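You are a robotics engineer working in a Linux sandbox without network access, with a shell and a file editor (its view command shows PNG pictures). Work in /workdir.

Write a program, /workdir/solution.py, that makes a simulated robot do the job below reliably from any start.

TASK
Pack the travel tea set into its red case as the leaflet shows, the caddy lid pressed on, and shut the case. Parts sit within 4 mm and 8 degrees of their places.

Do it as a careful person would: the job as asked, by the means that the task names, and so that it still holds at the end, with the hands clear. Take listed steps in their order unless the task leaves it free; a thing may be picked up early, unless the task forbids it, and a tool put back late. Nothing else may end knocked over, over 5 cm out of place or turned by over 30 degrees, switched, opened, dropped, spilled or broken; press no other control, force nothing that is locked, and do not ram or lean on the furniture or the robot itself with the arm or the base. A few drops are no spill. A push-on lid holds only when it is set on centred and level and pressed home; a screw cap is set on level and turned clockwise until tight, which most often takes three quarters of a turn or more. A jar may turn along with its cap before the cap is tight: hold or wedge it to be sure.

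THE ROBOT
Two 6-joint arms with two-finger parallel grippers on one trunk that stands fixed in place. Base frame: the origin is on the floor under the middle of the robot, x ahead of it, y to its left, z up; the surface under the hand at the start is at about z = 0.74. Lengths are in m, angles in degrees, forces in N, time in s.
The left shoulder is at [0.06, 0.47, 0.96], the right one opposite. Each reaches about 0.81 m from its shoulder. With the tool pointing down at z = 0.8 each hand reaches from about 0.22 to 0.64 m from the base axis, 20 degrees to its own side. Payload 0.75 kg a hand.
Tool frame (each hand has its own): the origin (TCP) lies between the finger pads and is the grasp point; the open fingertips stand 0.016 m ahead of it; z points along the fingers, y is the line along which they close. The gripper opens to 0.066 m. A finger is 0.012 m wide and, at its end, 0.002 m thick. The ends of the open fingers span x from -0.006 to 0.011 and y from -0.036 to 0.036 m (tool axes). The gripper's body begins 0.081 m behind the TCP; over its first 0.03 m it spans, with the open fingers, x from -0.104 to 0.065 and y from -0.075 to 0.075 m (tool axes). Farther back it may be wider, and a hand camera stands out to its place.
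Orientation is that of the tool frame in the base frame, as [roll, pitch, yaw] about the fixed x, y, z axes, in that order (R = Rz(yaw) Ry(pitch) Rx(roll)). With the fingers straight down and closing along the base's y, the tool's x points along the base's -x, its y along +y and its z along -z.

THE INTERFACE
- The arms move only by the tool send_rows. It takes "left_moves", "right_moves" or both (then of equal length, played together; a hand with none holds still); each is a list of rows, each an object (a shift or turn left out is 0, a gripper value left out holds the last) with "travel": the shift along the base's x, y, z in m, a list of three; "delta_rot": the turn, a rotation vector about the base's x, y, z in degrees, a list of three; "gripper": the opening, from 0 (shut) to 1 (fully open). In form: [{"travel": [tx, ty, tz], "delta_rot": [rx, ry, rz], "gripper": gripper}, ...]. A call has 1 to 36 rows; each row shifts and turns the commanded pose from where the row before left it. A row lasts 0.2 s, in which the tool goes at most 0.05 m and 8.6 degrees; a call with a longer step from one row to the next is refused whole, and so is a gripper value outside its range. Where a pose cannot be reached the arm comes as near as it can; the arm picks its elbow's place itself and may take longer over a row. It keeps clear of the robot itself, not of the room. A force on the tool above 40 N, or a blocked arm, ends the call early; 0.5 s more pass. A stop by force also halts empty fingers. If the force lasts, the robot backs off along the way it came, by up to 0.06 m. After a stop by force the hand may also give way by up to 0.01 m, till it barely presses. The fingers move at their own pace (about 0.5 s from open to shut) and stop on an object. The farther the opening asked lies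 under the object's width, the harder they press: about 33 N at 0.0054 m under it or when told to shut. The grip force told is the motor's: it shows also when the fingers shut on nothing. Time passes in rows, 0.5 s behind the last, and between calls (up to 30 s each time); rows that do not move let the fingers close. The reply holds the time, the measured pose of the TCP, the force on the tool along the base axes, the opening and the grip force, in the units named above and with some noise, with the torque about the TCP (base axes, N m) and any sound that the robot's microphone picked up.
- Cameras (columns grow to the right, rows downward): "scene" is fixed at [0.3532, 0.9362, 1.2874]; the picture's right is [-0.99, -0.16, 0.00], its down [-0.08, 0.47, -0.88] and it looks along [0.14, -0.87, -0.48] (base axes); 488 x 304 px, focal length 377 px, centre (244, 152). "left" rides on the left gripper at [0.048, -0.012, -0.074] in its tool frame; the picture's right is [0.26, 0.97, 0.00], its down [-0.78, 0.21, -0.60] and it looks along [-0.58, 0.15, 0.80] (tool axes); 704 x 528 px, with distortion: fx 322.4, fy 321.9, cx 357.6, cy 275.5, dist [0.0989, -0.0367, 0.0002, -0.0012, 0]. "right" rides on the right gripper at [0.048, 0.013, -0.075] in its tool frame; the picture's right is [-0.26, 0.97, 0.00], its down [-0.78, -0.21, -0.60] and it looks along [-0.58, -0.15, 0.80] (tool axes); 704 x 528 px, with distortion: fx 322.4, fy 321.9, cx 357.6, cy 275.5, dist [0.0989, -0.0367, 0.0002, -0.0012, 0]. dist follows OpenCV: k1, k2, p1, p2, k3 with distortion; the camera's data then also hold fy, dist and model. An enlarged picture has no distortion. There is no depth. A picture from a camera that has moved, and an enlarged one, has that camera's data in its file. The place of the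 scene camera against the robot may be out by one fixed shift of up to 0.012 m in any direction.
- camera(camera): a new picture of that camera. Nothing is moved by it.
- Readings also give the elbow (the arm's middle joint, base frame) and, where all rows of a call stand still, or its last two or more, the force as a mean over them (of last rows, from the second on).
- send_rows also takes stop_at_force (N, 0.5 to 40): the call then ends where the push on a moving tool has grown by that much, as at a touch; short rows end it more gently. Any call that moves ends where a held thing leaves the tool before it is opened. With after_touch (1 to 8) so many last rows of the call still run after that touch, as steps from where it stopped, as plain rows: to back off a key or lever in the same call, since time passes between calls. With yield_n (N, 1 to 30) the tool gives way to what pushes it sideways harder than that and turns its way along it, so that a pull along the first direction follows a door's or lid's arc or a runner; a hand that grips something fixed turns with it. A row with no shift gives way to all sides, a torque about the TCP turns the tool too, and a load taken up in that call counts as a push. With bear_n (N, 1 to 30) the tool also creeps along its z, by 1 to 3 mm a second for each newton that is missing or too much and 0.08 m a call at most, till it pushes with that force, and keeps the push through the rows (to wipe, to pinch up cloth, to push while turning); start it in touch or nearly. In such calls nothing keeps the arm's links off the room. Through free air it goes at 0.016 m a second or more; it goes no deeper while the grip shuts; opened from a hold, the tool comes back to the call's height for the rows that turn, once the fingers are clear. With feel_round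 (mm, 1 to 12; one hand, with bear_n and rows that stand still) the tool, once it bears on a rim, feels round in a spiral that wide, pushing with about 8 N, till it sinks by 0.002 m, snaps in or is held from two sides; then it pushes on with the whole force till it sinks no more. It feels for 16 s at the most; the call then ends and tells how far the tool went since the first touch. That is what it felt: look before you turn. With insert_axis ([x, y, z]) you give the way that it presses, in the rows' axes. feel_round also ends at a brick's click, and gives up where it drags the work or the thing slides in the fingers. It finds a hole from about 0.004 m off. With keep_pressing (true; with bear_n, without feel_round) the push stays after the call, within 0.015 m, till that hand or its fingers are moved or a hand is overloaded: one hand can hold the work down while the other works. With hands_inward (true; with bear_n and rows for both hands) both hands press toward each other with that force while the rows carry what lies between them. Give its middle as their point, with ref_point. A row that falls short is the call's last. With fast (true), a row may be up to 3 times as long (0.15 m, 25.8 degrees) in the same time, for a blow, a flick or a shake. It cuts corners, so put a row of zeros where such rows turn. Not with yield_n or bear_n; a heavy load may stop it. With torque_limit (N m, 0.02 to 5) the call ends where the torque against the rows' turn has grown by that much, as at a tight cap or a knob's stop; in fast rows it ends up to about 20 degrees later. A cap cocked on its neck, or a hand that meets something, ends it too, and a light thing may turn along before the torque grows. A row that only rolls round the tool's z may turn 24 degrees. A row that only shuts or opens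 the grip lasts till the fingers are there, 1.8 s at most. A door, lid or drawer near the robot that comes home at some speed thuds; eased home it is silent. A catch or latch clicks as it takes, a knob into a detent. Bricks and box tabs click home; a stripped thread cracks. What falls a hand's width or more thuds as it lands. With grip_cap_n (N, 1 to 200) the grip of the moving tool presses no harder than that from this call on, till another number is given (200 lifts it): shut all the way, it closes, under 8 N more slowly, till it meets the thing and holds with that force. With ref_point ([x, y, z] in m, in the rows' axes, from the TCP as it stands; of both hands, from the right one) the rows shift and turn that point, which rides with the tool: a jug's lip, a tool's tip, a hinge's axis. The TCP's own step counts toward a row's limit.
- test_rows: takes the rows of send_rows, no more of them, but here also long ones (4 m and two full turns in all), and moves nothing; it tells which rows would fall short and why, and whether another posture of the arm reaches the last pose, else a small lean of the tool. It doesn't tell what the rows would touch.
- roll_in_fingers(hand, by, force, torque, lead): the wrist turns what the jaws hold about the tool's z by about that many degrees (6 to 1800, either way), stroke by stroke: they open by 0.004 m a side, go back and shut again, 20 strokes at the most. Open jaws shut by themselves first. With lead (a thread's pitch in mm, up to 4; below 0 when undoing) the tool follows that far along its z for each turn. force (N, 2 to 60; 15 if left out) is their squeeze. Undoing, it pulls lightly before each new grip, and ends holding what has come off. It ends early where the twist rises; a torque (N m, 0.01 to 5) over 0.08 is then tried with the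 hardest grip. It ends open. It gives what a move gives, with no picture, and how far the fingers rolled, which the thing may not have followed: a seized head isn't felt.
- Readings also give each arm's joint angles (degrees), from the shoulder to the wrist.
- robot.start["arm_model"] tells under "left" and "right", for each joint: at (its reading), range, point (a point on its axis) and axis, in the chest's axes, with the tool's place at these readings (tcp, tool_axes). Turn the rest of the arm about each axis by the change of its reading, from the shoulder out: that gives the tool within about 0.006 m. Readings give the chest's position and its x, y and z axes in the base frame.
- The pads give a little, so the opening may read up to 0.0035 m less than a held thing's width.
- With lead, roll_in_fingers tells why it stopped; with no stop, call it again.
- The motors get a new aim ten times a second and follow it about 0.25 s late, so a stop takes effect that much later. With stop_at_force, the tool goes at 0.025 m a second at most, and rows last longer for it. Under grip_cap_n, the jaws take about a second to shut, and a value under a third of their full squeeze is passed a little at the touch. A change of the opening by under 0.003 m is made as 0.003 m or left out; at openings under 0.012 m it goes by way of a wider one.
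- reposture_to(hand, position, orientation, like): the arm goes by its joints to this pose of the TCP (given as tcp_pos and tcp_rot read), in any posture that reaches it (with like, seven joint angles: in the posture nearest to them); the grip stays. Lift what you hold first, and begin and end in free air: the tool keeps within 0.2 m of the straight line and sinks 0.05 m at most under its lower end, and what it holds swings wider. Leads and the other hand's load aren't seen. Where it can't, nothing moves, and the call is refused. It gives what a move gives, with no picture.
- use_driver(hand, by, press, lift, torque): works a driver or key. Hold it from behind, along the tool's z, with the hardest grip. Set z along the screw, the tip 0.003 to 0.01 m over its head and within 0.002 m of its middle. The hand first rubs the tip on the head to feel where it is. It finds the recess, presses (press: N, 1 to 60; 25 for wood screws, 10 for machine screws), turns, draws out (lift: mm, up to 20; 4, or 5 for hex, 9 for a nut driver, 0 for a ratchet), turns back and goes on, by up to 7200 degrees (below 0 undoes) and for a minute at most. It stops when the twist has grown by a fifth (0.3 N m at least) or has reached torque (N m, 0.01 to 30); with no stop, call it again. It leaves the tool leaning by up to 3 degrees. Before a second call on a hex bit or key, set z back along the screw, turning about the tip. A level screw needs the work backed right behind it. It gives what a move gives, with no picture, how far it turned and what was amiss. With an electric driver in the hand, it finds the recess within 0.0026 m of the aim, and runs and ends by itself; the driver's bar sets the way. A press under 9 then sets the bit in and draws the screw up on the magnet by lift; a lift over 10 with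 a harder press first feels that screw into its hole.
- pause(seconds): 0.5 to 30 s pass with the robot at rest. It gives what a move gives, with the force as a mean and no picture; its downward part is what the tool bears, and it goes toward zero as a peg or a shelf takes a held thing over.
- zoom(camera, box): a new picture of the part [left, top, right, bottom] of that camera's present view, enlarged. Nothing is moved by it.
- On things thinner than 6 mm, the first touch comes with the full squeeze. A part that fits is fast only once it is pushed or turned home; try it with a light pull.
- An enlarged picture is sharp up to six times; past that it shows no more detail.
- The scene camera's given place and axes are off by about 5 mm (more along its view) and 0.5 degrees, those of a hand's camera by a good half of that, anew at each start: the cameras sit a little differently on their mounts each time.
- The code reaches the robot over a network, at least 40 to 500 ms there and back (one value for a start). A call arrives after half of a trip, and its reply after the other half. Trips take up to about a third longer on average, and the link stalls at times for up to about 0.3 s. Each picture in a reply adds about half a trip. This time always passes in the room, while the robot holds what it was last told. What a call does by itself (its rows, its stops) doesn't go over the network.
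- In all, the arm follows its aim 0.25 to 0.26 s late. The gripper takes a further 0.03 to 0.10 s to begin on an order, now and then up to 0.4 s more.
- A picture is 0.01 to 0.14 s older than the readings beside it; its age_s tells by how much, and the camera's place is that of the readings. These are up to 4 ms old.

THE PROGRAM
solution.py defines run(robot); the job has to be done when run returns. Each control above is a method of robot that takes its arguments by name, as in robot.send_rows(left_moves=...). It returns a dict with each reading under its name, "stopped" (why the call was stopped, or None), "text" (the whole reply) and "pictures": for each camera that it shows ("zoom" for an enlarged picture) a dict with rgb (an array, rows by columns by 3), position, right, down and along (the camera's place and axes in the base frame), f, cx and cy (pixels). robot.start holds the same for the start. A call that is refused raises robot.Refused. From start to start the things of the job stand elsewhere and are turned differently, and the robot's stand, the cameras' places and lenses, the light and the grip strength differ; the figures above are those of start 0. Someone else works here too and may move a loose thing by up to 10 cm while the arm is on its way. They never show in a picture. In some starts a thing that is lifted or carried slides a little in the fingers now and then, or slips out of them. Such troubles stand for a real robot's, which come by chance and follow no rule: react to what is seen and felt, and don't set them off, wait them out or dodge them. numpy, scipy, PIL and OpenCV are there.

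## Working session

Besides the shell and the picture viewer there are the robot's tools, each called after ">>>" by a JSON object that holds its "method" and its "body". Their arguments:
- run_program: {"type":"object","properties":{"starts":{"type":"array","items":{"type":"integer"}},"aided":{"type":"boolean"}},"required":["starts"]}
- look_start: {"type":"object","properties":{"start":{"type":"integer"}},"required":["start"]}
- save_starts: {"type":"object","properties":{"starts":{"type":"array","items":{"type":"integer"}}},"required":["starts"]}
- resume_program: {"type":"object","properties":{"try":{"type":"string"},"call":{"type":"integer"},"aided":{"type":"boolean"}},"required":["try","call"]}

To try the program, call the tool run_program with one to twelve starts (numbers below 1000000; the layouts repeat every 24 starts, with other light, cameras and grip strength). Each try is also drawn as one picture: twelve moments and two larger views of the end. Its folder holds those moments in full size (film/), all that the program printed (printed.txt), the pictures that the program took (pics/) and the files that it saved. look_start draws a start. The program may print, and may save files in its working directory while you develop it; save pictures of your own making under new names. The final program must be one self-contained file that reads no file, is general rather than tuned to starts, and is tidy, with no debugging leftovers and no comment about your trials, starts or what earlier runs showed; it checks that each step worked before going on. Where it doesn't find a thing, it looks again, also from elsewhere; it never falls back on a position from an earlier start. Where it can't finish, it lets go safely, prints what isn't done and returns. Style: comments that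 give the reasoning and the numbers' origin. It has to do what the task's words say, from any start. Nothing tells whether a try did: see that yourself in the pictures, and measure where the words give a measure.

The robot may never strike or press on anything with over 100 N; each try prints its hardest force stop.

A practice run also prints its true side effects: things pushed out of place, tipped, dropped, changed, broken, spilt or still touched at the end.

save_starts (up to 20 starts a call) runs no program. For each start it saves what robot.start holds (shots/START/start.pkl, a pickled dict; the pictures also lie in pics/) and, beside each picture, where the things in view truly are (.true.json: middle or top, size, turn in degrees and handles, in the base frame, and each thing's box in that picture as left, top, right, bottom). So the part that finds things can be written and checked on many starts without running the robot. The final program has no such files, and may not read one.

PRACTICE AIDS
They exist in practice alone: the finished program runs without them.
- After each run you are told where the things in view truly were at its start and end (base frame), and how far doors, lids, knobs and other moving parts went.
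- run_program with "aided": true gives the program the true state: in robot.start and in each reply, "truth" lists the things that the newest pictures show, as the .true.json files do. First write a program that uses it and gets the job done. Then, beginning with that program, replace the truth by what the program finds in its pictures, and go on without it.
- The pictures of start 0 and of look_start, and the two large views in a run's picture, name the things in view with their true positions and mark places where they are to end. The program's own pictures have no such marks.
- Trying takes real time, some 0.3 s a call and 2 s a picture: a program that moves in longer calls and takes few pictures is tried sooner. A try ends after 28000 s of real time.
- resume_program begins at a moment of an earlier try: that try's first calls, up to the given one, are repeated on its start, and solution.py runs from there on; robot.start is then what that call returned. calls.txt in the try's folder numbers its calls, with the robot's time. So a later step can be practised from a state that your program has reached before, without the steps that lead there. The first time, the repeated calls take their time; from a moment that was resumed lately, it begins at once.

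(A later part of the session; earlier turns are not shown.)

View /workdir/dev/m.png

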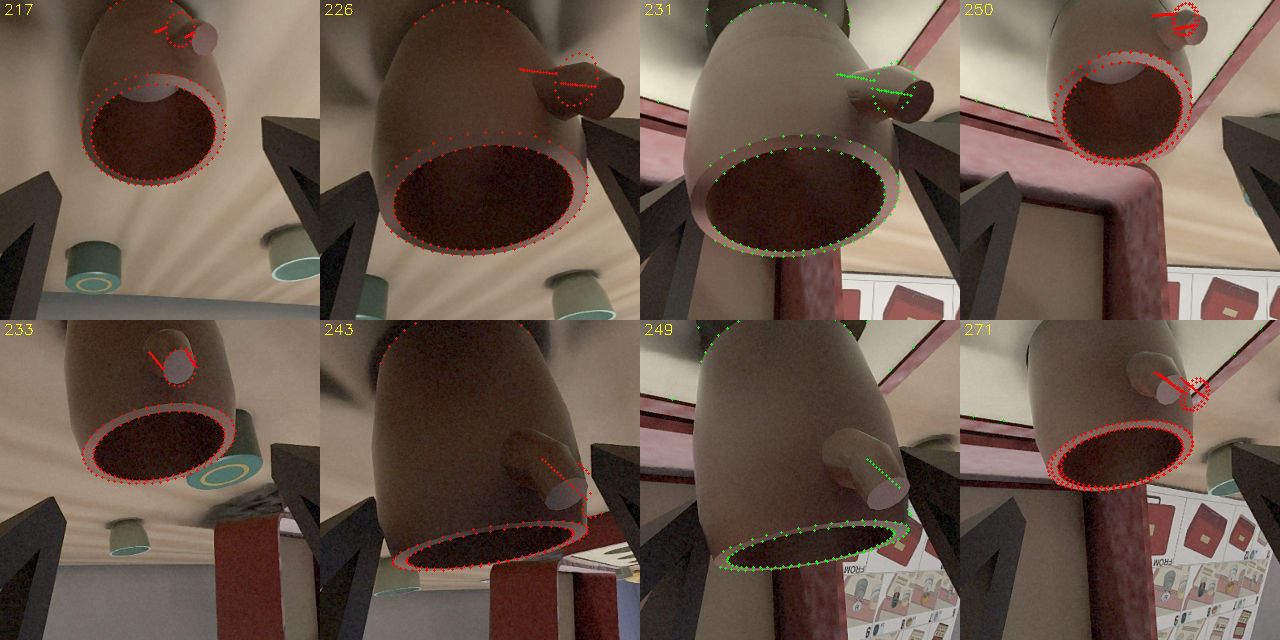

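```bash
cd /workdir && wc -l src/*.py && cat src/10_geometry.py src/20_things.py
```

```text
   186 src/10_geometry.py
   188 src/20_things.py
   267 src/30_arm.py
   264 src/40_vision.py
   119 src/50_finding.py
   347 src/60_scene.py
   321 src/70_planning.py
   166 src/80_watching.py
   359 src/90_packing.py
  2217 total
"""Packs the travel tea set into its case in the leaflet's order and shuts the case.

The arms' readings are several degrees off, while the seats leave about 1 mm of
play. So each arm first calibrates itself on the case's foam, whose cut-outs make
a good target. Parts are found by their colour and their rims, and each is seen
again just before it is gripped, in the fingers above its seat, and once released.

Lengths are in m and angles in radians. A pose is a 4 x 4 matrix in the base frame.
"""
import contextlib
import copy
import functools

import cv2
import numpy as np
from scipy.optimize import least_squares
from scipy.spatial.transform import Rotation

MM = 0.001
DEG = np.pi / 180
TABLE = 0.74
UP = np.array([0.0, 0.0, 1.0])


class Trouble(Exception):
    """A step did not work; the caller looks again and decides how to go on."""


# ---------------------------------------------------------------- poses

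def turn(axis, angle):
    """Rotation matrices about the axis 'x', 'y' or 'z', for one angle or many."""
    angle = np.asarray(angle, float)
    k = 'xyz'.index(axis)
    i, j = (k + 1) % 3, (k + 2) % 3
    matrix = np.zeros(angle.shape + (3, 3))
    matrix[..., k, k] = 1
    matrix[..., i, i] = matrix[..., j, j] = np.cos(angle)
    matrix[..., j, i] = np.sin(angle)
    matrix[..., i, j] = -np.sin(angle)
    return matrix


def frame(place=(0, 0, 0), rotation=np.eye(3)):
    """Poses from places and rotation matrices."""
    place = np.asarray(place, float)
    pose = np.zeros(np.broadcast_shapes(place.shape[:-1], rotation.shape[:-2]) + (4, 4))
    pose[..., :3, :3], pose[..., :3, 3], pose[..., 3, 3] = rotation, place, 1
    return pose


def upright(place, yaw=0.0):
    return frame(place, turn('z', yaw))


def yaw_of(pose):
    return np.arctan2(pose[..., 1, 0], pose[..., 0, 0])


def tilt_of(pose):
    return np.arccos(np.clip(pose[2, 2], -1, 1))


def wrap(angle, period=2 * np.pi):
    return (angle + period / 2) % period - period / 2


def norm(vectors):
    return np.sqrt(np.sum(np.square(vectors), axis=-1))


def inverse(pose):
    back = np.swapaxes(pose[..., :3, :3], -1, -2)
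    return frame(-(back @ pose[..., :3, 3:])[..., 0], back)


def carry(pose, points):
    """Points (n x 3) given in a pose's frame, in the frame that the pose is given in."""
    return points @ np.swapaxes(pose[..., :3, :3], -1, -2) + pose[..., None, :3, 3]


def shifted(pose, by):
    return frame(by) @ pose


def small_move(six):
    """Poses from a shift and a rotation vector."""
    six = np.asarray(six, float)
    return frame(six[..., :3], Rotation.from_rotvec(six[..., 3:]).as_matrix())


def as_six(pose):
    return np.concatenate([pose[..., :3, 3], Rotation.from_matrix(pose[..., :3, :3]).as_rotvec()], -1)


def straight(start, end, step):
    """Poses from after start up to end, evenly spaced; a turn counts by a lever of 0.2 m."""
    six = as_six(inverse(start) @ end)
    count = int(max(norm(six[:3]), 0.2 * norm(six[3:])) / step) + 1
    return start @ small_move(np.outer(np.arange(1, count + 1) / count, six))


def grid(*axes):
    """Every combination of the given values, one to a row."""
    return np.stack(np.meshgrid(*axes, indexing='ij'), -1).reshape(-1, len(axes)).astype(float)


def span(half, step):
    """Values from -half to half, zero among them."""
    count = int(round(half / step))
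    return np.arange(-count, count + 1) * step


# ---------------------------------------------------------------- solids

class Solid:
    """A box, or a cylinder about its z axis, given by its middle's pose and half sizes."""

    def __init__(self, pose, half, is_round=False):
        self.pose, self.half, self.is_round = pose, np.asarray(half, float), is_round

    @classmethod
    def between(cls, pose, low, high, is_round=False):
        low, high = np.array(low, float), np.array(high, float)
        return cls(pose @ frame((low + high) / 2), (high - low) / 2, is_round)

    def local(self, points):
        return (points - self.pose[:3, 3]) @ self.pose[:3, :3]

    def distance(self, points):
        """Distance to the surface, below zero inside."""
        inner = np.abs(self.local(points))
        if self.is_round:
            over = [np.hypot(inner[..., 0], inner[..., 1]) - self.half[0], inner[..., 2] - self.half[2]]
        else:
            over = [inner[..., k] - self.half[k] for k in range(3)]
        return np.sqrt(sum(np.maximum(o, 0) ** 2 for o in over)) + np.minimum(np.maximum.reduce(over), 0)

    def corners(self):
        if not self.is_round:
            return carry(self.pose, grid((-1, 1), (-1, 1), (-1, 1)) * self.half)
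        angle, side = grid(np.arange(16) * np.pi / 8, (-1, 1)).T
        return carry(self.pose, np.c_[np.cos(angle), np.sin(angle), side] * self.half)

    def hides(self, eye, points):
        """Whether the solid's box stands between the eye and each point."""
        start = self.local(eye)
        way = self.local(points) - start + 1e-9
        first, second = (-self.half - start) / way, (self.half - start) / way
        enter, leave = np.minimum(first, second).max(-1), np.maximum(first, second).min(-1)
        return (enter < leave) & (enter < 1) & (leave > 0)


# An outline is an array of edge samples: n x (point, direction along the edge, facing) x 3.
# An edge is only looked for from the side that it faces.

def circle(radius, z, at=(0, 0), overhang=None, count=48):
    """A level circle: a rim seen from above, or a line round a wall that overhangs it by that slope."""
    angle = np.arange(count) * 2 * np.pi / count
    out = np.c_[np.cos(angle), np.sin(angle), 0 * angle]
    facing = np.tile(UP, (count, 1)) if overhang is None else out - (overhang + 0.05) * UP
    return np.stack([radius * out + [*at, z], np.cross(UP, out), facing], 1)


def moved(outline, pose):
    return outline @ pose[:3, :3].T + np.outer((1, 0, 0), pose[:3, 3])


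def line(start, end, step=4 * MM, facing=UP):
    start, end = np.array(start, float), np.array(end, float)
    count = max(int(norm(end - start) / step), 3)
    points = start + (np.arange(count)[:, None] + 0.5) / count * (end - start)
    along = (end - start) / norm(end - start)
    return np.stack([points, np.tile(along, (count, 1)), np.tile(facing, (count, 1))], 1)


def rectangle(at, half, z, step, trim):
    """A level rectangle, run anticlockwise like a circle, without its corners."""
    signs = np.array([(-1, -1), (1, -1), (1, 1), (-1, 1), (-1, -1)])
    corners = np.c_[np.array(at) + signs * half, np.full(5, z)]
    sides = []
    for start, end in zip(corners, corners[1:]):
        cut = trim * (end - start) / norm(end - start)
        sides.append(line(start + cut, end - cut, step))
    return np.concatenate(sides)


# ---------------------------------------------------------------- the tea set
# All sizes were measured in enlarged pictures. The case's frame lies in the middle of the
# foam's top, x to the right as the leaflet draws it and y toward the hinge.

FOAM_TOP = TABLE + 30 * MM
FOAM_HALF = np.array([150, 105]) * MM
CASE_HALF = np.array([158, 113]) * MM
HINGE = np.array([0, 114, 2]) * MM
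LID_DEPTH = 82 * MM
LID_OPEN = 102 * DEG
HANDLE = np.array([0, -253, 27]) * MM       # the middle of its bar, from the hinge, lid shut

# Round holes as x, y, radius; slots as x, y, half length, half width.
HOLES = {name: np.array(size) * MM for name, size in {
    'teapot': (-98, 57.7, 28.25), 'jug': (-6, 57.7, 27.5), 'caddy': (84, 57.7, 25.7),
    'cup 1': (-108, -64.5, 24), 'cup 2': (-36, -64.5, 24),
    'cup 3': (36, -64.5, 24), 'cup 4': (108, -64.5, 24)}.items()}
SLOTS = {name: np.array(size) * MM for name, size in {
    'tongs': (-58, -4.4, 71.1, 9.05), 'scoop': (90, -4.4, 43.6, 15.05)}.items()}


def foam_outline():
    """The foam's edges, each run so that the bright foam lies to its right."""
    border = rectangle((0, 0), FOAM_HALF, 0, 12 * MM, 12 * MM)
    border[:, 1] *= -1
    return np.concatenate([circle(hole[2], 0, hole[:2], count=32) for hole in HOLES.values()]
                          + [rectangle(slot[:2], slot[2:4], 0, 6 * MM, 2 * MM) for slot in SLOTS.values()]
                          + [border])


FOAM_OUTLINE = foam_outline()


def lid_pose(case, angle):
    return case @ frame(HINGE, turn('x', -angle))


def lid_outline():
    """The twelve edges of the lid, each facing the way of either side that it bounds."""
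    half = np.r_[CASE_HALF, LID_DEPTH / 2]
    middle, axes = np.array([0, -HINGE[1], half[2]]), np.diag(half)
    return np.concatenate([line(middle + one * axes[i] + other * axes[j] - axes[3 - i - j],
                                middle + one * axes[i] + other * axes[j] + axes[3 - i - j], 12 * MM, one * axes[i])
                           for i in range(3) for j in range(3) if i != j for one in (-1, 1) for other in (-1, 1)])


def case_solids(case, angle=LID_OPEN):
    """The tray, then the hollow lid: four walls, its padded top and the handle."""
    x, y, wall, pad = CASE_HALF[0], -2 * CASE_HALF[1] - MM, 8 * MM, 58 * MM
    pieces = [((-x, y, 0), (wall - x, 0, LID_DEPTH)), ((x - wall, y, 0), (x, 0, LID_DEPTH)),
              ((-x, y, 0), (x, y + wall, LID_DEPTH)), ((-x, -wall, 0), (x, 0, LID_DEPTH)),
              ((-x, y, pad), (x, 0, LID_DEPTH)),
              (HANDLE - np.array([46, 5, 5]) * MM, HANDLE + np.array([46, 27, 5]) * MM)]
    tray = Solid.between(case, (*-CASE_HALF, TABLE - FOAM_TOP), (*CASE_HALF, HINGE[2]))
    return [tray] + [Solid.between(lid_pose(case, angle), *piece) for piece in pieces]


# Each part's hue: the logarithms of red and of blue over green, with the foam taken as white.
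HUES = {'tongs': (0.13, -0.2), 'scoop': (0.15, -0.3), 'teapot': (0.34, 0), 'basket': (-0.04, 0.16),
        'teapot lid': (0.27, 0.05), 'jug': (-0.02, 0.1), 'strainer': (0.18, -0.39), 'caddy': (-0.24, 0.02),
        'stopper': (-0.03, 0.17), 'caddy lid': (-0.19, -0.01), 'cup': (-0.23, 0.02)}

# The leaflet, an A3 sheet, leans back from its frame's x axis: half its width, its upper edge's y and z.
LEAFLET = np.array([210, 139, 263]) * MM


def leaflet_solid(pose):
    """The sheet with 1 cm to spare, and the room behind it."""
    sheet = pose @ frame((0, 0, 0), turn('x', np.arctan2(LEAFLET[2], LEAFLET[1])))
    return Solid.between(sheet, (-LEAFLET[0] - 0.01, -0.01, -0.15), (LEAFLET[0] + 0.01, norm(LEAFLET[1:]) + 0.01, 0.005))


class Part:
    """A part of the set. Its frame lies in the middle of its foot, turned like the case's once packed.

    Sizes are given in mm. shape lists stacked cylinders as (radius, top), or one bar as (half
    length, half width, top). rings lists circles as (radius, z) or (radius, z, overhang). grip
    is the fingertips' height and the width there. The part goes on the one below, or in the foam,
    with its foot at the height rise; it is then sunk into that by depth, with that much play.
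    """

    def __init__(self, name, shape, rings, grip, depth, play, below=None, rise=None, extra=()):
        self.name, self.kind, self.below = name, name.rstrip(' 1234'), below
        self.shape = np.array(shape) * MM
        self.is_bar = self.shape.shape[1] == 3
        self.radius, self.half_width, self.height = self.shape[:, [0, -2, -1]].max(0)
        self.grip_z, self.width = np.array(grip) * MM
        self.depth, self.play = depth * MM, play * MM
        self.rims = [np.array(ring) * MM for ring in rings if len(ring) == 2]
        self.outline = np.concatenate([circle(ring[0] * MM, ring[1] * MM, (0, 0), *ring[2:]) for ring in rings]
                                      + list(extra))
        self.spout = None                   # its outline, if there is one
        self.period = 0.0                   # the least turn that leaves it looking the same
        self.balance = 0.0                  # where along x its weight is centred
        self.offset = frame((0, 0, rise * MM) if below else (*{**HOLES, **SLOTS}[name][:2], -self.depth))
        self.is_tight = False               # whether it has to be pressed home
        self.snaps = False                  # whether that can be heard
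        self.pose = None                    # None while it isn't known
        self.lost_at = None                 # where it was last, if it has gone from there
        self.packed = self.snapped = False

    def solids(self, pose=None):
        pose = self.pose if pose is None else pose
        feet = np.r_[0, self.shape[:-1, -1]]
        solids = [Solid.between(pose, (-size[0], -size[-2], foot), (size[0], size[-2], size[-1]), not self.is_bar)
                  for size, foot in zip(self.shape, feet)]
        if self.spout is not None:
            solids.append(Solid.between(pose, self.spout[:, 0].min(0), self.spout[:, 0].max(0)))
        return solids

    def edges(self, sunk=False):
        """Its outline with the spout; sunk leaves out what its seat covers."""
        outline = self.outline if self.spout is None else np.r_[self.outline, self.spout]
        return outline[outline[:, 0, 2] >= sunk * self.depth]

    def corners(self, pose):
        return np.concatenate([solid.corners() for solid in self.solids(pose)])

    def seat(self, case):
        """Where it belongs: on the part below as that was last seen, else as the leaflet has it."""
        if self.below is None:
            return case @ self.offset
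        return (self.below.pose if self.below.packed else self.below.seat(case)) @ self.offset


def spout_outline(reach, z, slope, length, end_radius, root_radius):
    """A spout toward -y: the end face, and both sides as far as they stand out past the rim."""
    end = frame((0, -reach * MM, z * MM), turn('x', (90 - slope) * DEG))
    sides = [line(*carry(end, np.array([(side * end_radius, 0, 0), (side * root_radius, 0, -length)]) * MM), MM)
             for side in (-1, 1)]
    return np.concatenate([moved(circle(end_radius * MM, 0, count=20), end)] + sides)


def edge(start, end, facing=UP, step=4):
    return line(np.array(start) * MM, np.array(end) * MM, step * MM, facing)


def tongs_outline():
    """Two arms, 3 mm thick and 16 mm tall, joined by a block at the -x end."""
    edges = [edge((end, -5, 16), (end, 5, 16), step=1) for end in (-70, -50)]
    for side in (-1, 1):
        outward = (0, side, -0.15)
        edges += [edge((-70, side * 8, 16), (70, side * 8, 16)), edge((-50, side * 5, 16), (70, side * 5, 16)),
                  edge((-70, side * 8, 0), (70, side * 8, 0), outward)]
        edges += [edge((end, side * 8, 16), (end, side * 5, 16)) for end in (-70, 70)]
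        edges += [edge((end, side * 8, 2), (end, side * 8, 14), outward, 2) for end in (-70, 70)]
    return edges


def scoop_outline():
    """Half a pipe with a 3 mm wall, open upward."""
    edges = [edge((-42.5, y, 16), (42.5, y, 16)) for y in (-14, -11, 11, 14)]
    for end in (-1, 1):
        face = frame(np.array([end * 42.5, 0, 14]) * MM, turn('y', end * np.pi / 2))
        inner, outer = (moved(circle(radius * MM, 0, count=28), face) for radius in (11, 14))
        inner[:, 2] = UP
        edges += [ring[ring[:, 0, 2] < 15 * MM] for ring in (inner, outer)]
    return edges


def tea_set():
    """The parts, in the leaflet's order."""
    tongs = Part('tongs', [(70, 8, 16)], [], (8, 16), 7, 1.0, extra=tongs_outline())
    scoop = Part('scoop', [(42.5, 14, 16)], [], (8, 28), 7, 1.0, extra=scoop_outline())
    teapot = Part('teapot', [(27, 16), (30, 56)], [(27.1, 56), (23.5, 56), (25.3, 0, 0.25)], (35, 60), 16, 3)
    basket = Part('basket', [(22, 34), (27, 45)], [(27, 45), (20.4, 45), (26.5, 34, 0), (20, 0, 0.25)],
                  (37, 54), 34, 3, teapot, 22)
    pot_lid = Part('teapot lid', [(26, 10), (8.5, 23.5)], [(26, 9), (8.5, 22.5), (25.8, 7.5, 0)],
                   (14, 16), 7, 1.4, basket, 38)
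    jug = Part('jug', [(28, 66)], [(28, 66), (25, 66), (28.1, 46, 0), (28.1, 40, 0), (25, 0, 0.1)], (50, 56), 16, 2)
    strainer = Part('strainer', [(22, 12), (29, 24)], [(29, 24), (26, 24), (28.8, 12.5, 0)], (15, 58), 12, 5, jug, 54)
    caddy = Part('caddy', [(25, 48), (21.5, 60)],
                 [(21.5, 60), (19.4, 60), (25, 48, 0), (25.1, 43, 0), (25.1, 39.7, 0), (25, 0, 0)], (35, 50), 16, 0.7)
    stopper = Part('stopper', [(21.5, 9), (7, 21)], [(21.5, 9), (6, 21), (7, 9, 0), (21.4, 7.5, 0)],
                   (13, 14), 7, 0.6, caddy, 53)
    caddy_lid = Part('caddy lid', [(25, 32)], [(25.2, 30.7), (16, 32), (13, 32), (25.2, 0, 0)], (20, 50), 12, 0.4, caddy, 48)
    cups = [Part(f'cup {k}', [(22, 14), (25, 36)], [(25, 36), (22.5, 36)], (24, 48), 16, 5)
            for k in (1, 2, 3, 4)]
    teapot.spout = spout_outline(40.5, 56.5, 58, 14, 4, 5)
    jug.spout = spout_outline(34.5, 64, 50, 7, 4.5, 5.6)
    tongs.period = teapot.period = jug.period = 2 * np.pi
    scoop.period = np.pi
    tongs.balance = -11.5 * MM
    stopper.is_tight = caddy_lid.is_tight = caddy_lid.snaps = True
    return [tongs, scoop, teapot, basket, pot_lid, jug, strainer, caddy, stopper, caddy_lid, *cups]
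```

```bash
cd /workdir && cat src/30_arm.py src/40_vision.py
```

```text
# ---------------------------------------------------------------- the arms
# Link lengths follow from arm_model. The six angles here are: the waist's heading, the upper
# arm's pitch below level, the elbow's bend, the forearm's roll, the wrist's bend and its roll.

UPPER_ARM, FOREARM, WRIST_TO_TCP = 0.3058, 0.3000, 0.1997
FOOT_TO_SHOULDER = 0.127
TOOL_IN_WRIST = np.array([[0.0, 0, 1], [0, 1, 0], [-1, 0, 0]])
DOWN = np.diag([-1.0, 1, -1])
TIP = 16 * MM                               # the fingertips stand this far ahead of the TCP
PAD = np.array([3.9 * MM, 0, TIP])          # the middle between their edges, which are what grips
FULL_OPEN = 66 * MM
STIFFNESS = np.array([45, 260, 220, 80, 37, 10])    # N m per radian: the forces read, over the command's lead

# The joints' ranges in those angles, less some room for corrections. The elbow and the wrist
# also stay off straight, where a small move of the tool needs a large one of the joints.
JOINT_LOW = np.array([-150, -150, 18, -120, 16, -168]) * DEG
JOINT_HIGH = np.array([150, -9.7, 150, 120, 122, 168]) * DEG

# What calibration finds for an arm, with the spread expected of it: the joints' zeros,
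# the shift and tilt of the arm's foot, the shift and turn of the camera on its mount.
ERROR_SPREAD = np.r_[np.array([1.5, 0.7, 0.7, 3, 2, 3]) * DEG,
                     1.5 * MM, 1.5 * MM, 0.5 * MM, 0.4 * DEG, 0.4 * DEG, 0.01 * DEG,
                     [3.5 * MM] * 3, [0.3 * DEG] * 3]


def lags(joints):
    """How far the command leads the joints: to carry the arm, and for friction whichever way they move.

    At the shoulder both grow with the wrist's distance. The figures are means over many moves.
    """
    reach = UPPER_ARM * np.cos(joints[1]) + FOREARM * np.cos(joints[1] + joints[2])
    return np.array([0, -2.4 * reach, -0.7, 0, 0.25, 0]) * DEG, np.array([0.1, 1.7 * reach, 0.35, 0.15, 0.1, 0]) * DEG


def tool_rotation(heading, tilt=0.0, lean=0.0):
    """Fingers down, then swung toward the heading by tilt (about their closing line)."""
    return turn('z', heading) @ turn('y', -np.asarray(tilt)) @ turn('x', lean) @ DOWN


def finger_corners(opening, side, levels):
    """Corners of one finger's cross-sections, at the given distances behind its tip."""
    levels = np.asarray(levels) * MM
    steps = np.array([0, 56, 66, 74, 90]) * MM

    def taper(*values):
        return np.interp(levels, steps, values) * MM

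    xs = taper(-1.2, -21.3, -24, -24, -20), taper(8.9, 27.3, 31, 28, 20)
    ys = taper(0, 3, 3, 3, 3), taper(2.5, 24, 26, 26, 26)
    return np.concatenate([np.c_[x, side * (opening / 2 + y), TIP - levels] for x in xs for y in ys])


def hand_balls(opening):
    """The hand as balls (x, y, z, radius) in the tool's frame, measured in side views."""
    balls = []
    for side in (-1, 1):
        corners = finger_corners(opening, side, (0, 9, 19, 30, 43, 56, 70)).reshape(4, -1, 3)
        points = np.concatenate([*corners, (corners[1] + corners[3]) / 2])
        balls.append(np.c_[points, np.zeros(len(points))])
    rail = grid((-16, 12), span(63, 21), (-87,), (18,))
    housing = grid((-90, -66, -42), (-7, 7), (-118,), (22,))
    others = np.array([(55, 13, -84, 14), (55, -13, -84, 14), (36, 0, -88, 16),
                       (-6, 0, -125, 34), (0, 0, -157, 34), (0, 0, -195, 30)])
    return np.concatenate(balls + [rail * MM, housing * MM, others * MM])


class Arm:
    """One arm: its calibrated geometry, and moves that allow for the joints' friction."""

    def __init__(self, robot, side):
        self.robot, self.side = robot, side
        self.outward = 1 if side == 'left' else -1
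        start = robot.start
        self.shoulder = np.add(start['arm_model'][side]['point'][1], start['chest position'])
        self.errors = np.zeros(len(ERROR_SPREAD))
        self.read(start)
        self.mount = inverse(self.tool) @ camera_pose(start['pictures'][side])
        self.lens = Lens(start['pictures'][side])
        self.white = np.zeros(3)            # the logarithms of the foam's colour in this camera
        self.trim = np.zeros(6)             # what the command's lead was last seen to lack
        self.aim = self.resting(self.joints)    # the commanded pose, as joint angles
        self.held = None                    # the part in the fingers,
        self.hold = None                    # its pose in the tool's frame,
        self.width = 0.0                    # and its width where it is held
        self.heard = ''                     # the sounds during its moves

    # -- geometry; errors = 0 gives the poses that the robot reads and is commanded in

    def root(self, errors):
        foot = frame(self.shoulder - FOOT_TO_SHOULDER * UP)
        return foot @ small_move(errors[6:12]) @ frame(FOOT_TO_SHOULDER * UP)

    def links(self, joints, errors):
        """Poses of the forearm, at the elbow, and of the tool."""
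        q = np.moveaxis(joints + errors[:6], -1, 0)
        upper = turn('z', q[0]) @ turn('y', q[1])
        forearm = self.root(errors) @ frame(UPPER_ARM * upper[..., 0], upper @ turn('y', q[2]))
        wrist = turn('x', q[3]) @ turn('y', q[4]) @ turn('x', q[5]) @ TOOL_IN_WRIST
        return forearm, forearm @ frame([FOREARM, 0, 0] + WRIST_TO_TCP * wrist[..., 2], wrist)

    def joints_for(self, tool, errors=None):
        """Joint angles, elbow up, for tool poses. Out of reach, the elbow comes out straight."""
        errors = self.errors if errors is None else errors
        tool = inverse(self.root(errors)) @ tool
        x, y, z = np.moveaxis(tool[..., :3, 3] - WRIST_TO_TCP * tool[..., :3, 2], -1, 0)
        far = np.clip(np.sqrt(x * x + y * y + z * z), 0.05, UPPER_ARM + FOREARM - 1e-6)
        waist = np.arctan2(y, x)
        pitch = -np.arctan2(z, np.hypot(x, y)) - np.arccos(
            (UPPER_ARM ** 2 + far ** 2 - FOREARM ** 2) / (2 * UPPER_ARM * far))
        elbow = np.arccos((far ** 2 - UPPER_ARM ** 2 - FOREARM ** 2) / (2 * UPPER_ARM * FOREARM))
        w = turn('y', -pitch - elbow) @ turn('z', -waist) @ tool[..., :3, :3] @ TOOL_IN_WRIST.T
        return np.stack([waist, pitch, elbow, np.arctan2(w[..., 1, 0], -w[..., 2, 0]),
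                         np.arccos(np.clip(w[..., 0, 0], -1, 1)),
                         np.arctan2(w[..., 0, 1], w[..., 0, 2])], -1) - errors[:6]

    def leeway(self, tools):
        """How far the tightest joint stays from its limit; below zero a pose is out of reach."""
        joints = self.joints_for(tools)
        return np.minimum(joints - JOINT_LOW, JOINT_HIGH - joints).min(-1)

    def eye_at(self, joints, errors):
        """The camera's pose: x to the picture's right, y down, z along the view."""
        mount = frame(errors[12:15]) @ self.mount @ small_move(np.r_[0, 0, 0, errors[15:18]])
        return self.links(joints, errors)[1] @ mount

    @property
    def tool(self):
        return self.links(self.joints, self.errors)[1]

    @property
    def eye(self):
        return self.eye_at(self.joints, self.errors)

    def clearance(self, tools, solids, opening, load=None):
        """For each tool pose, the least gap from hand, forearm and load (points) to the solids."""
        balls = hand_balls(opening)
        if load is not None:
            balls = np.r_[balls, np.c_[load, np.zeros(len(load))]]
        along = grid(np.linspace(0, FOREARM, 11), (0,), (0,))
        forearm = self.links(self.joints_for(tools), self.errors)[0]
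        points = np.concatenate([carry(tools, balls[:, :3]), carry(forearm, along)], 1)
        radii = np.r_[balls[:, 3], np.full(len(along), 28 * MM)]
        gaps = np.full(points.shape[:2], 0.05)      # more room than this is of no interest
        sizes = np.broadcast_to(radii, gaps.shape)
        for solid in solids:
            corners = solid.corners()
            near = np.all((points > corners.min(0) - 0.085) & (points < corners.max(0) + 0.085), -1)
            gaps[near] = np.minimum(gaps[near], solid.distance(points[near]) - sizes[near])
        # Only fingers and load may come down to the table.
        body = radii > 0
        return np.minimum(gaps.min(1), (points[:, body, 2] - radii[body]).min(1) - TABLE)

    # -- motion

    def read(self, reply):
        rotation = Rotation.from_euler('xyz', reply[self.side + '_tcp_rot'], degrees=True).as_matrix()
        self.joints = self.joints_for(frame(reply[self.side + '_tcp_pos'], rotation), 0 * self.errors)
        self.opening = reply[self.side + '_opening']
        self.squeeze = reply[self.side + '_finger_force']
        self.force = np.array(reply[self.side + '_force'])  #DEV

    def resting(self, joints):
        """The command under which the joints stay at these angles."""
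        return joints + lags(joints)[0] + self.trim

    def send(self, aims, opening=None, pace=1.0, **options):
        """Commands the joint angles in turn."""
        poses = self.links(np.array([self.aim, *aims]), 0 * self.errors)[1]
        rows = []
        for before, after in zip(poses, poses[1:]):
            travel = after[:3, 3] - before[:3, 3]
            swing = Rotation.from_matrix(after[:3, :3] @ before[:3, :3].T).as_rotvec(degrees=True)
            count = int(max(norm(travel) / 0.049, norm(swing) / 8.5) / pace) + 1   # a row's limits
            rows += [{'travel': (travel / count).tolist(), 'delta_rot': (swing / count).tolist()}
                     for _ in range(count)]
        if opening is not None:
            rows[0]['gripper'] = float(np.clip(opening / FULL_OPEN, 0, 1))
        for first in range(0, len(rows), 36):
            try:
                reply = self.robot.send_rows(**{self.side + '_moves': rows[first:first + 36]}, **options)
            except self.robot.Refused as refusal:
                raise Trouble(f'the {self.side} arm refused a move: {refusal}') from None
            self.read(reply)
            self.heard += ''.join(line for line in reply['text'].splitlines() if line.startswith('heard'))
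            if reply['stopped'] or 'out of reach' in reply['text']:
                # A stop makes the measured pose the command; else that is the nearest one in reach.
                self.trim = np.zeros(6)
                self.aim = self.joints if reply['stopped'] else self.resting(self.joints)
                raise Trouble(f'the {self.side} arm: {reply["stopped"] or "fell short"}')
        self.aim = np.array(aims[-1])

    def drive(self, path, opening=None, pace=1.0, free=True, **options):
        """Takes the joints through a list of angles; free says that the move ends out of touch.

        Each joint is commanded ahead by its friction's lag. That lead is taken back at the end,
        or the joint would creep on for seconds.
        """
        last, way, aims = self.joints, np.zeros(6), []
        for joints in path:
            moves = np.abs(joints - last) > 0.02 * DEG
            way, last = np.where(moves, np.sign(joints - last), way), np.where(moves, joints, last)
            aims.append(self.resting(joints) + way * lags(joints)[1])
        self.send(aims + [aims[-1], aims[-1], self.resting(path[-1])], opening, pace, **options)
        if free:
            # More than 1.5 degrees would not be friction, but something in the way.
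            self.trim = np.clip(self.trim + np.clip(path[-1] - self.joints, -DEG, DEG), -1.5 * DEG, 1.5 * DEG)

    def follow(self, tools, opening=None, pace=1.0, free=True, **options):
        self.drive(self.joints_for(np.reshape(tools, (-1, 4, 4))), opening, pace, free, **options)

    def glide(self, tool, step=8 * MM, free=True, **options):
        """Moves in a straight line, by one step in 0.2 s."""
        self.follow(straight(self.tool, tool, step), free=free, **options)

    def place_of(self, point):
        return carry(self.tool, np.array([point]))[0]

    def settle(self, tool, tolerance):
        """Glides to a pose, and on till the fingertips are there."""
        for _ in range(4):
            self.glide(tool)
            if norm(self.place_of(PAD) - carry(tool, PAD[None])[0]) < tolerance:
                break
        if _ > 1: note('settle', _, (self.place_of(PAD) - carry(tool, PAD[None])[0]) / MM)  #DEV

    def nudge(self, by):
        """Shifts the command itself."""
        exact = 0 * self.errors
        self.send([self.joints_for(shifted(self.links(self.aim, exact)[1], by), exact)])

    def lower(self, point, goal, step, slack):
        """Lowers a point of the tool's frame to the goal, steering it sideways after each step.

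        Going one way only, the joints follow to within 1 mm. It ends early once the command has
        gone on by slack without the tool. Returns the height that is left.
        """
        behind = 0.0
        for _ in range(40):
            off = goal - self.place_of(point)
            TRACE.append(off)  #DEV
            if off[2] > -0.4 * MM or behind > slack:
                break
            down = min(step, 0.5 * MM - 0.7 * off[2])
            self.nudge((*np.clip(0.6 * off[:2], -MM, MM), -down))
            sunk = goal[2] - self.place_of(point)[2] - off[2]
            behind = behind + down - sunk if sunk < 0.5 * down else 0.0
        trace()  #DEV
        return -off[2]

    def touch_down(self, point, goal):
        """Lowers a point of the tool's frame until it bears on something at about the goal."""
        self.lower(point, goal + 2 * MM * UP, 4 * MM, 16 * MM)
        self.lower(point, goal - 3 * MM * UP, 1.5 * MM, 2 * MM)

    def bear_down(self, joints, force):
        """Commands so far past these joint angles that the fingertips push straight down with that force."""
        tools = self.links(joints + np.r_[np.zeros((1, 6)), 1e-4 * np.eye(6)], self.errors)[1]
        heights = carry(tools, PAD[None])[:, 0, 2]
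        self.send([self.resting(joints) + force * (heights[0] - heights[1:]) / 1e-4 / STIFFNESS])

    def relax(self):
        """Takes back whatever the arm presses with."""
        self.send([self.resting(self.joints)])

    def set_fingers(self, opening, **options):
        self.send([self.aim, self.aim], opening, **options)

# ---------------------------------------------------------------- pictures

class Lens:
    def __init__(self, picture):
        self.focal = np.array([picture['f'], picture.get('fy', picture['f'])])
        self.centre = np.array([picture['cx'], picture['cy']]) - 0.5     # from pixel edges to indices
        self.distortion = np.array(picture.get('dist', np.zeros(5)), float)
        self.shape = picture['rgb'].shape[:2]

    def pixels(self, points):
        """Where points in the camera's frame appear."""
        depth = np.maximum(points[..., 2], 2 * MM)
        x, y = points[..., 0] / depth, points[..., 1] / depth
        k1, k2, p1, p2, k3 = self.distortion
        r2 = np.minimum(x * x + y * y, 2.2)     # the formula only holds up to the picture's corners
        gain = 1 + r2 * (k1 + r2 * (k2 + r2 * k3))
        near_x, near_y = np.clip(x, -1.5, 1.5), np.clip(y, -1.5, 1.5)
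        return np.stack([x * gain + 2 * p1 * near_x * near_y + p2 * (r2 + 2 * near_x ** 2),
                         y * gain + 2 * p2 * near_x * near_y + p1 * (r2 + 2 * near_y ** 2)],
                        -1) * self.focal + self.centre

    def free_of(self, bodies):
        """A mask of the pixels that none of these convex bodies (their corners) covers."""
        mask = np.ones(self.shape, np.uint8)
        for corners in bodies:
            ahead, behind = corners[corners[:, 2] >= 5 * MM], corners[corners[:, 2] < 5 * MM]
            if len(ahead) == 0:
                continue
            # What lies behind the camera is cut off.
            share = (ahead[:, None, 2:] - 5 * MM) / (ahead[:, None, 2:] - behind[:, 2:])
            cuts = (ahead[:, None] + share * (behind - ahead[:, None])).reshape(-1, 3)
            hull = cv2.convexHull(np.round(self.pixels(np.r_[ahead, cuts])).astype(np.int32))
            cv2.fillConvexPoly(mask, hull, 0)
        return cv2.erode(mask, np.ones((7, 7), np.uint8), borderValue=0)


def camera_pose(picture):
    axes = np.c_[picture['right'], picture['down'], picture['along']]
    return frame(picture['position'], Rotation.from_matrix(axes).as_matrix())


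def sample(image, pixels):
    """The image's values at the pixels; zero outside it."""
    flat = pixels.reshape(-1, 2).astype(np.float32)
    padded = np.resize(flat, (-(-len(flat) // 1000), 1000, 2))      # remap takes a map of limited sides
    values = cv2.remap(image, padded, None, cv2.INTER_LINEAR)
    return values.reshape(-1, *image.shape[2:])[:len(flat)].reshape(pixels.shape[:-1] + image.shape[2:])


def strength(change, signed):
    """How strong an edge is; signed, only one that gets brighter counts."""
    return change[..., 1] if signed else norm(change) / np.sqrt(3)


def finger_bodies(arm):
    """The two fingers' corners in the frame of the hand's camera."""
    to_eye = inverse(arm.eye) @ arm.tool
    return [carry(to_eye, finger_corners(arm.opening, side, levels))
            for side in (-1, 1) for levels in ((-0.5, 56), (56, 66, 74))]


class View:
    """A new picture from a hand's camera, with the calibrated pose that it was taken from."""

    def __init__(self, arm):
        picture = arm.robot.camera(camera=arm.side)['pictures'][arm.side]
        # The arm creeps on after a move, so its pose is taken from the picture's own data.
        arm.joints = arm.joints_for(camera_pose(picture) @ inverse(arm.mount), 0 * arm.errors)
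        self.arm, self.lens, self.joints = arm, arm.lens, arm.joints
        self.eye, self.tool = arm.eye, arm.tool
        self.fingers = finger_bodies(arm)
        self.free = self.lens.free_of(self.fingers)
        if arm.held:
            arm.held.pose = self.tool @ arm.hold
        # Edges are judged by ratios, which are the same in light and in shade. The 12 grey
        # levels keep the grain of dark places down.
        self.image = cv2.GaussianBlur(np.asarray(picture['rgb'], np.float32), (0, 0), 0.9) + 12

    def pixels(self, points):
        return self.lens.pixels((points - self.eye[:3, 3]) @ self.eye[:3, :3])

    def mask(self, solids):
        """From now on, leaves out what these solids and the fingers cover."""
        to_eye = inverse(self.eye)
        self.free = self.lens.free_of(self.fingers + [carry(to_eye, solid.corners()) for solid in solids])
        return self

    def colours(self, points):
        """The logarithms of the colours at those of the points that can be seen."""
        pixels = self.pixels(points)
        return np.log(sample(self.image, pixels)[sample(self.free, pixels) > 0])

    def trace(self, outline, pose):
        """An outline's pixels, the unit normals there, and which of its samples can be seen."""
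        back = np.swapaxes(pose[..., :3, :3], -1, -2)
        points = carry(pose, outline[:, 0])
        pixels = self.pixels(points)
        along = self.pixels(points + 1e-4 * outline[:, 1] @ back) - pixels
        normals = along[..., ::-1] * [-1, 1] / (norm(along)[..., None] + 1e-12)
        faces = np.sum((self.eye[:3, 3] - points) * (outline[:, 2] @ back), -1) > 0
        return pixels, normals, faces & (sample(self.free, pixels) > 0)

    def change(self, pixels, normals, width):
        """By what share each colour changes across each pixel.

        The pixels come in rows, each of which is held against its mean brightness.
        """
        after, before = (sample(self.image, pixels + side * width * normals) for side in (1, -1))
        return 2 * (after - before) / (np.mean(after + before, -2, keepdims=True) + 1)

    def edges_near(self, outline, pose, reach, signed):
        """Looks across the outline, up to reach pixels, for the strongest edge at each sample."""
        pixels, normals, seen = self.trace(outline, pose)
        offsets = span(reach + 0.5, 0.5)
        # Five probes side by side, over 3 mm of the edge, even out the grain.
        abreast = self.pixels(carry(pose, outline[:, 0] + span(1.4, 0.7)[:, None, None] * MM * outline[:, 1]))
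        probes = abreast[:, :, None] + offsets[:, None] * normals[:, None]
        steps = strength(self.change(probes, normals[:, None], 1.0).mean(0), signed) * sample(self.free, probes[2])
        best = np.argmax(steps * (1 - 0.4 * (offsets / offsets[-1]) ** 2), 1)
        inner = np.clip(best, 1, len(offsets) - 2)
        before, peak, after = (steps[np.arange(len(best)), inner + k] for k in (-1, 0, 1))
        offset = offsets[inner] + 0.25 * np.clip((before - after) / (before - 2 * peak + after - 1e-9), -2, 2)
        found = seen & (best == inner) & (peak > 0.035)     # above the grain
        return pixels + offset[:, None] * normals, normals, found, seen


class Fit:
    """An outline laid on the edges in some views: its pose, and how many samples bear it out.

    spread tells how far the pose may be from the guess, along and about the guess's own axes.
    """

    def __init__(self, views, outline, guess, spread, reaches=(4, 3, 2), signed=False):
        six, spread = np.zeros(6), np.array(spread, float)
        for reach in reaches:
            edges = [view.edges_near(outline, guess @ small_move(six), reach, signed) for view in views]
            for _ in range(3):              # Gauss-Newton steps in which stray edges count for little
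                poses = guess @ small_move(six + np.r_[np.zeros((1, 6)), 1e-5 * np.eye(6)])
                gaps = np.concatenate([
                    np.sum((view.pixels(carry(poses, outline[found, 0])) - at[found]) * normals[found], -1)
                    for view, (at, normals, found, _) in zip(views, edges)], 1)
                slopes = (gaps[1:] - gaps[0]) / 1e-5
                weighted = slopes / (1 + (gaps[0] / (0.25 * reach)) ** 2)
                # Doubt is the pose's covariance if each sample were a pixel off.
                self.doubt = np.linalg.inv(weighted @ slopes.T + np.diag(spread ** -2))
                six -= self.doubt @ (weighted @ gaps[0] + six / spread ** 2)
        self.pose = guess @ small_move(six)
        self.seen = sum(int(edge[3].sum()) for edge in edges)
        # An edge bears the outline out if it lies within a pixel of it, or 0.4 mm from close by.
        nearest = min(norm(view.eye[:3, 3] - self.pose[:3, 3]) for view in views)
        self.hits = int(np.sum(np.abs(gaps[0]) < max(0.9, 0.4 * MM * views[0].lens.focal[0] / nearest)))
        self.share = self.hits / max(self.seen, 1)


def ranked(views, outline, poses, width):
    """Many poses, first those in which the outline lies on the most edges, give or take width pixels."""
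    total, count = np.zeros(len(poses)), np.zeros(len(poses))
    for view in views:
        for first in range(0, len(poses), 1500):
            some = slice(first, first + 1500)
            pixels, normals, seen = view.trace(outline, poses[some])
            steps = strength(view.change(pixels[..., None, :], normals[..., None, :], width), False)[..., 0]
            total[some] += np.sum(seen * steps / (steps + 0.15), 1)
            count[some] += seen.sum(1)
    return poses[np.argsort(-total / (count + 0.3 * len(outline)))]


def locate(views, outline, poses, width, spread):
    """The best fit from any of the likeliest poses; a single start may take a rim's one side for the other."""
    fits = []
    for guess in ranked(views, outline[::2], poses, width)[:1 + 11 // len(views)]:
        fits.append(Fit(views, outline, guess, spread, (width + 1.5, 2.5, 2)))
        if fits[-1].share > 0.8:
            break
    return max(fits, key=lambda fit: fit.hits)


class Chart:
    """A level patch of the room, onto which pictures are drawn as seen from straight above."""

    def __init__(self, low, high, cell):
        self.cell = cell
        xs, ys = (np.arange(low[k], high[k], cell) for k in (0, 1))
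        self.places = grid(xs, ys).reshape(len(xs), len(ys), 2)

    def draw(self, view, z):
        """The logarithms of the view's colours at height z, and where they could be seen."""
        pixels = view.pixels(np.dstack([self.places, np.full(self.places.shape[:2], z)])).astype(np.float32)
        return (np.log(cv2.remap(view.image, pixels, None, cv2.INTER_LINEAR, borderMode=cv2.BORDER_REPLICATE)),
                cv2.remap(view.free, pixels, None, cv2.INTER_NEAREST).astype(np.float32))

    def edges(self, views, z):
        """The views' edges at height z, added up: cosine and sine of twice their bearing, and the weight.

        Only edges that truly lie at that height fall on the same cells in all views.
        """
        total = np.zeros((3, *self.places.shape[:2]), np.float32)
        for view in views:
            colours, seen = self.draw(view, z)
            dy, dx = (cv2.Sobel(colours, -1, *order, scale=1 / 8) for order in ((1, 0), (0, 1)))
            xx, yy, xy = (cv2.transform(product, np.ones((1, 3)) / 3) for product in (dx * dx, dy * dy, dx * dy))
            height = view.eye[2, 3] - z
            far = np.hypot(norm(self.places - view.eye[:2, 3]), height)
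            weight = seen * np.minimum(1, 0.25 * height / far ** 2) ** 2    # less where pixels are coarse
            total += weight * np.array([xx - yy, 2 * xy, xx + yy + 0.002]) / (xx + yy + 0.002)
        return total

    def kernel(self, outline, values=1):
        """A level outline as a kernel for correlate, which then gives a mean over its samples."""
        half = int(np.abs(outline[:, 0, :2]).max() / self.cell) + 2
        kernel = np.zeros((2 * half + 1, 2 * half + 1))
        np.add.at(kernel, tuple((np.round(outline[:, 0, :2] / self.cell).astype(int) + half).T), values)
        return kernel / len(outline)

    def match(self, edges, outline):
        """For a level outline laid on each cell: how well the edges follow it, from -1 to 1."""
        bearing = 2 * np.arctan2(outline[:, 1, 0], -outline[:, 1, 1])
        cos, sin, weight = (correlate(layer, self.kernel(outline, values))
                            for layer, values in zip(edges, (np.cos(bearing), np.sin(bearing), 1)))
        return (cos + sin) / (weight + 0.25)

    def peaks(self, score, count):
        """The cells of the highest peaks."""
        tops = np.where(score == cv2.dilate(score, np.ones((15, 15))), score, -1)
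        return list(zip(*np.unravel_index(np.argsort(-tops, None)[:count], score.shape)))


def correlate(layer, kernel):
    return cv2.filter2D(layer.astype(np.float32), -1, kernel.astype(np.float32), borderType=cv2.BORDER_CONSTANT)


# ---------------------------------------------------------------- finding the case

ANY_POSE = [0.03] * 3 + [8 * DEG] * 3       # a spread that covers an uncalibrated camera


def foam_pattern(places):
    """1 on the bright foam, -1 in its cut-outs and on the red rim, 0 beyond the case."""
    foam = np.all(np.abs(places) < FOAM_HALF, -1)
    for hole in HOLES.values():
        foam &= norm(places - hole[:2]) > hole[2]
    for slot in SLOTS.values():
        foam &= np.any(np.abs(places - slot[:2]) > slot[2:4], -1)
    return (2.0 * foam - 1) * np.all(np.abs(places) < CASE_HALF, -1)


def search_case(view):
    """Looks for the foam all over a view. Returns the likeliest fits, the best first."""
    chart = Chart((0.1, -0.6), (1.0, 0.6), 4 * MM)
    colours, seen = chart.draw(view, FOAM_TOP)
    around = cv2.GaussianBlur(colours[..., 1] * seen, (0, 0), 7) / (cv2.GaussianBlur(seen, (0, 0), 7) + 1e-3)
    contrast = np.tanh((colours[..., 1] - around) / 0.15) * seen
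    side = span(0.196, chart.cell)
    offsets = grid(side, side).reshape(len(side), len(side), 2)
    guesses = []
    for yaw in np.arange(0, 360, 5) * DEG:
        score = correlate(contrast, foam_pattern(offsets @ turn('z', yaw)[:2, :2]))
        guesses.append((score.max(), yaw, *chart.places.reshape(-1, 2)[score.argmax()]))
    fits = [Fit([view], FOAM_OUTLINE, upright((x, y, FOAM_TOP), yaw), ANY_POSE,
                (widest, widest, 10, 8, 5, 3, 3), signed=True)
            for _, yaw, x, y in sorted(guesses, reverse=True)[:5] for widest in (10, 20)]
    return sorted(fits, key=lambda fit: -fit.hits)
```

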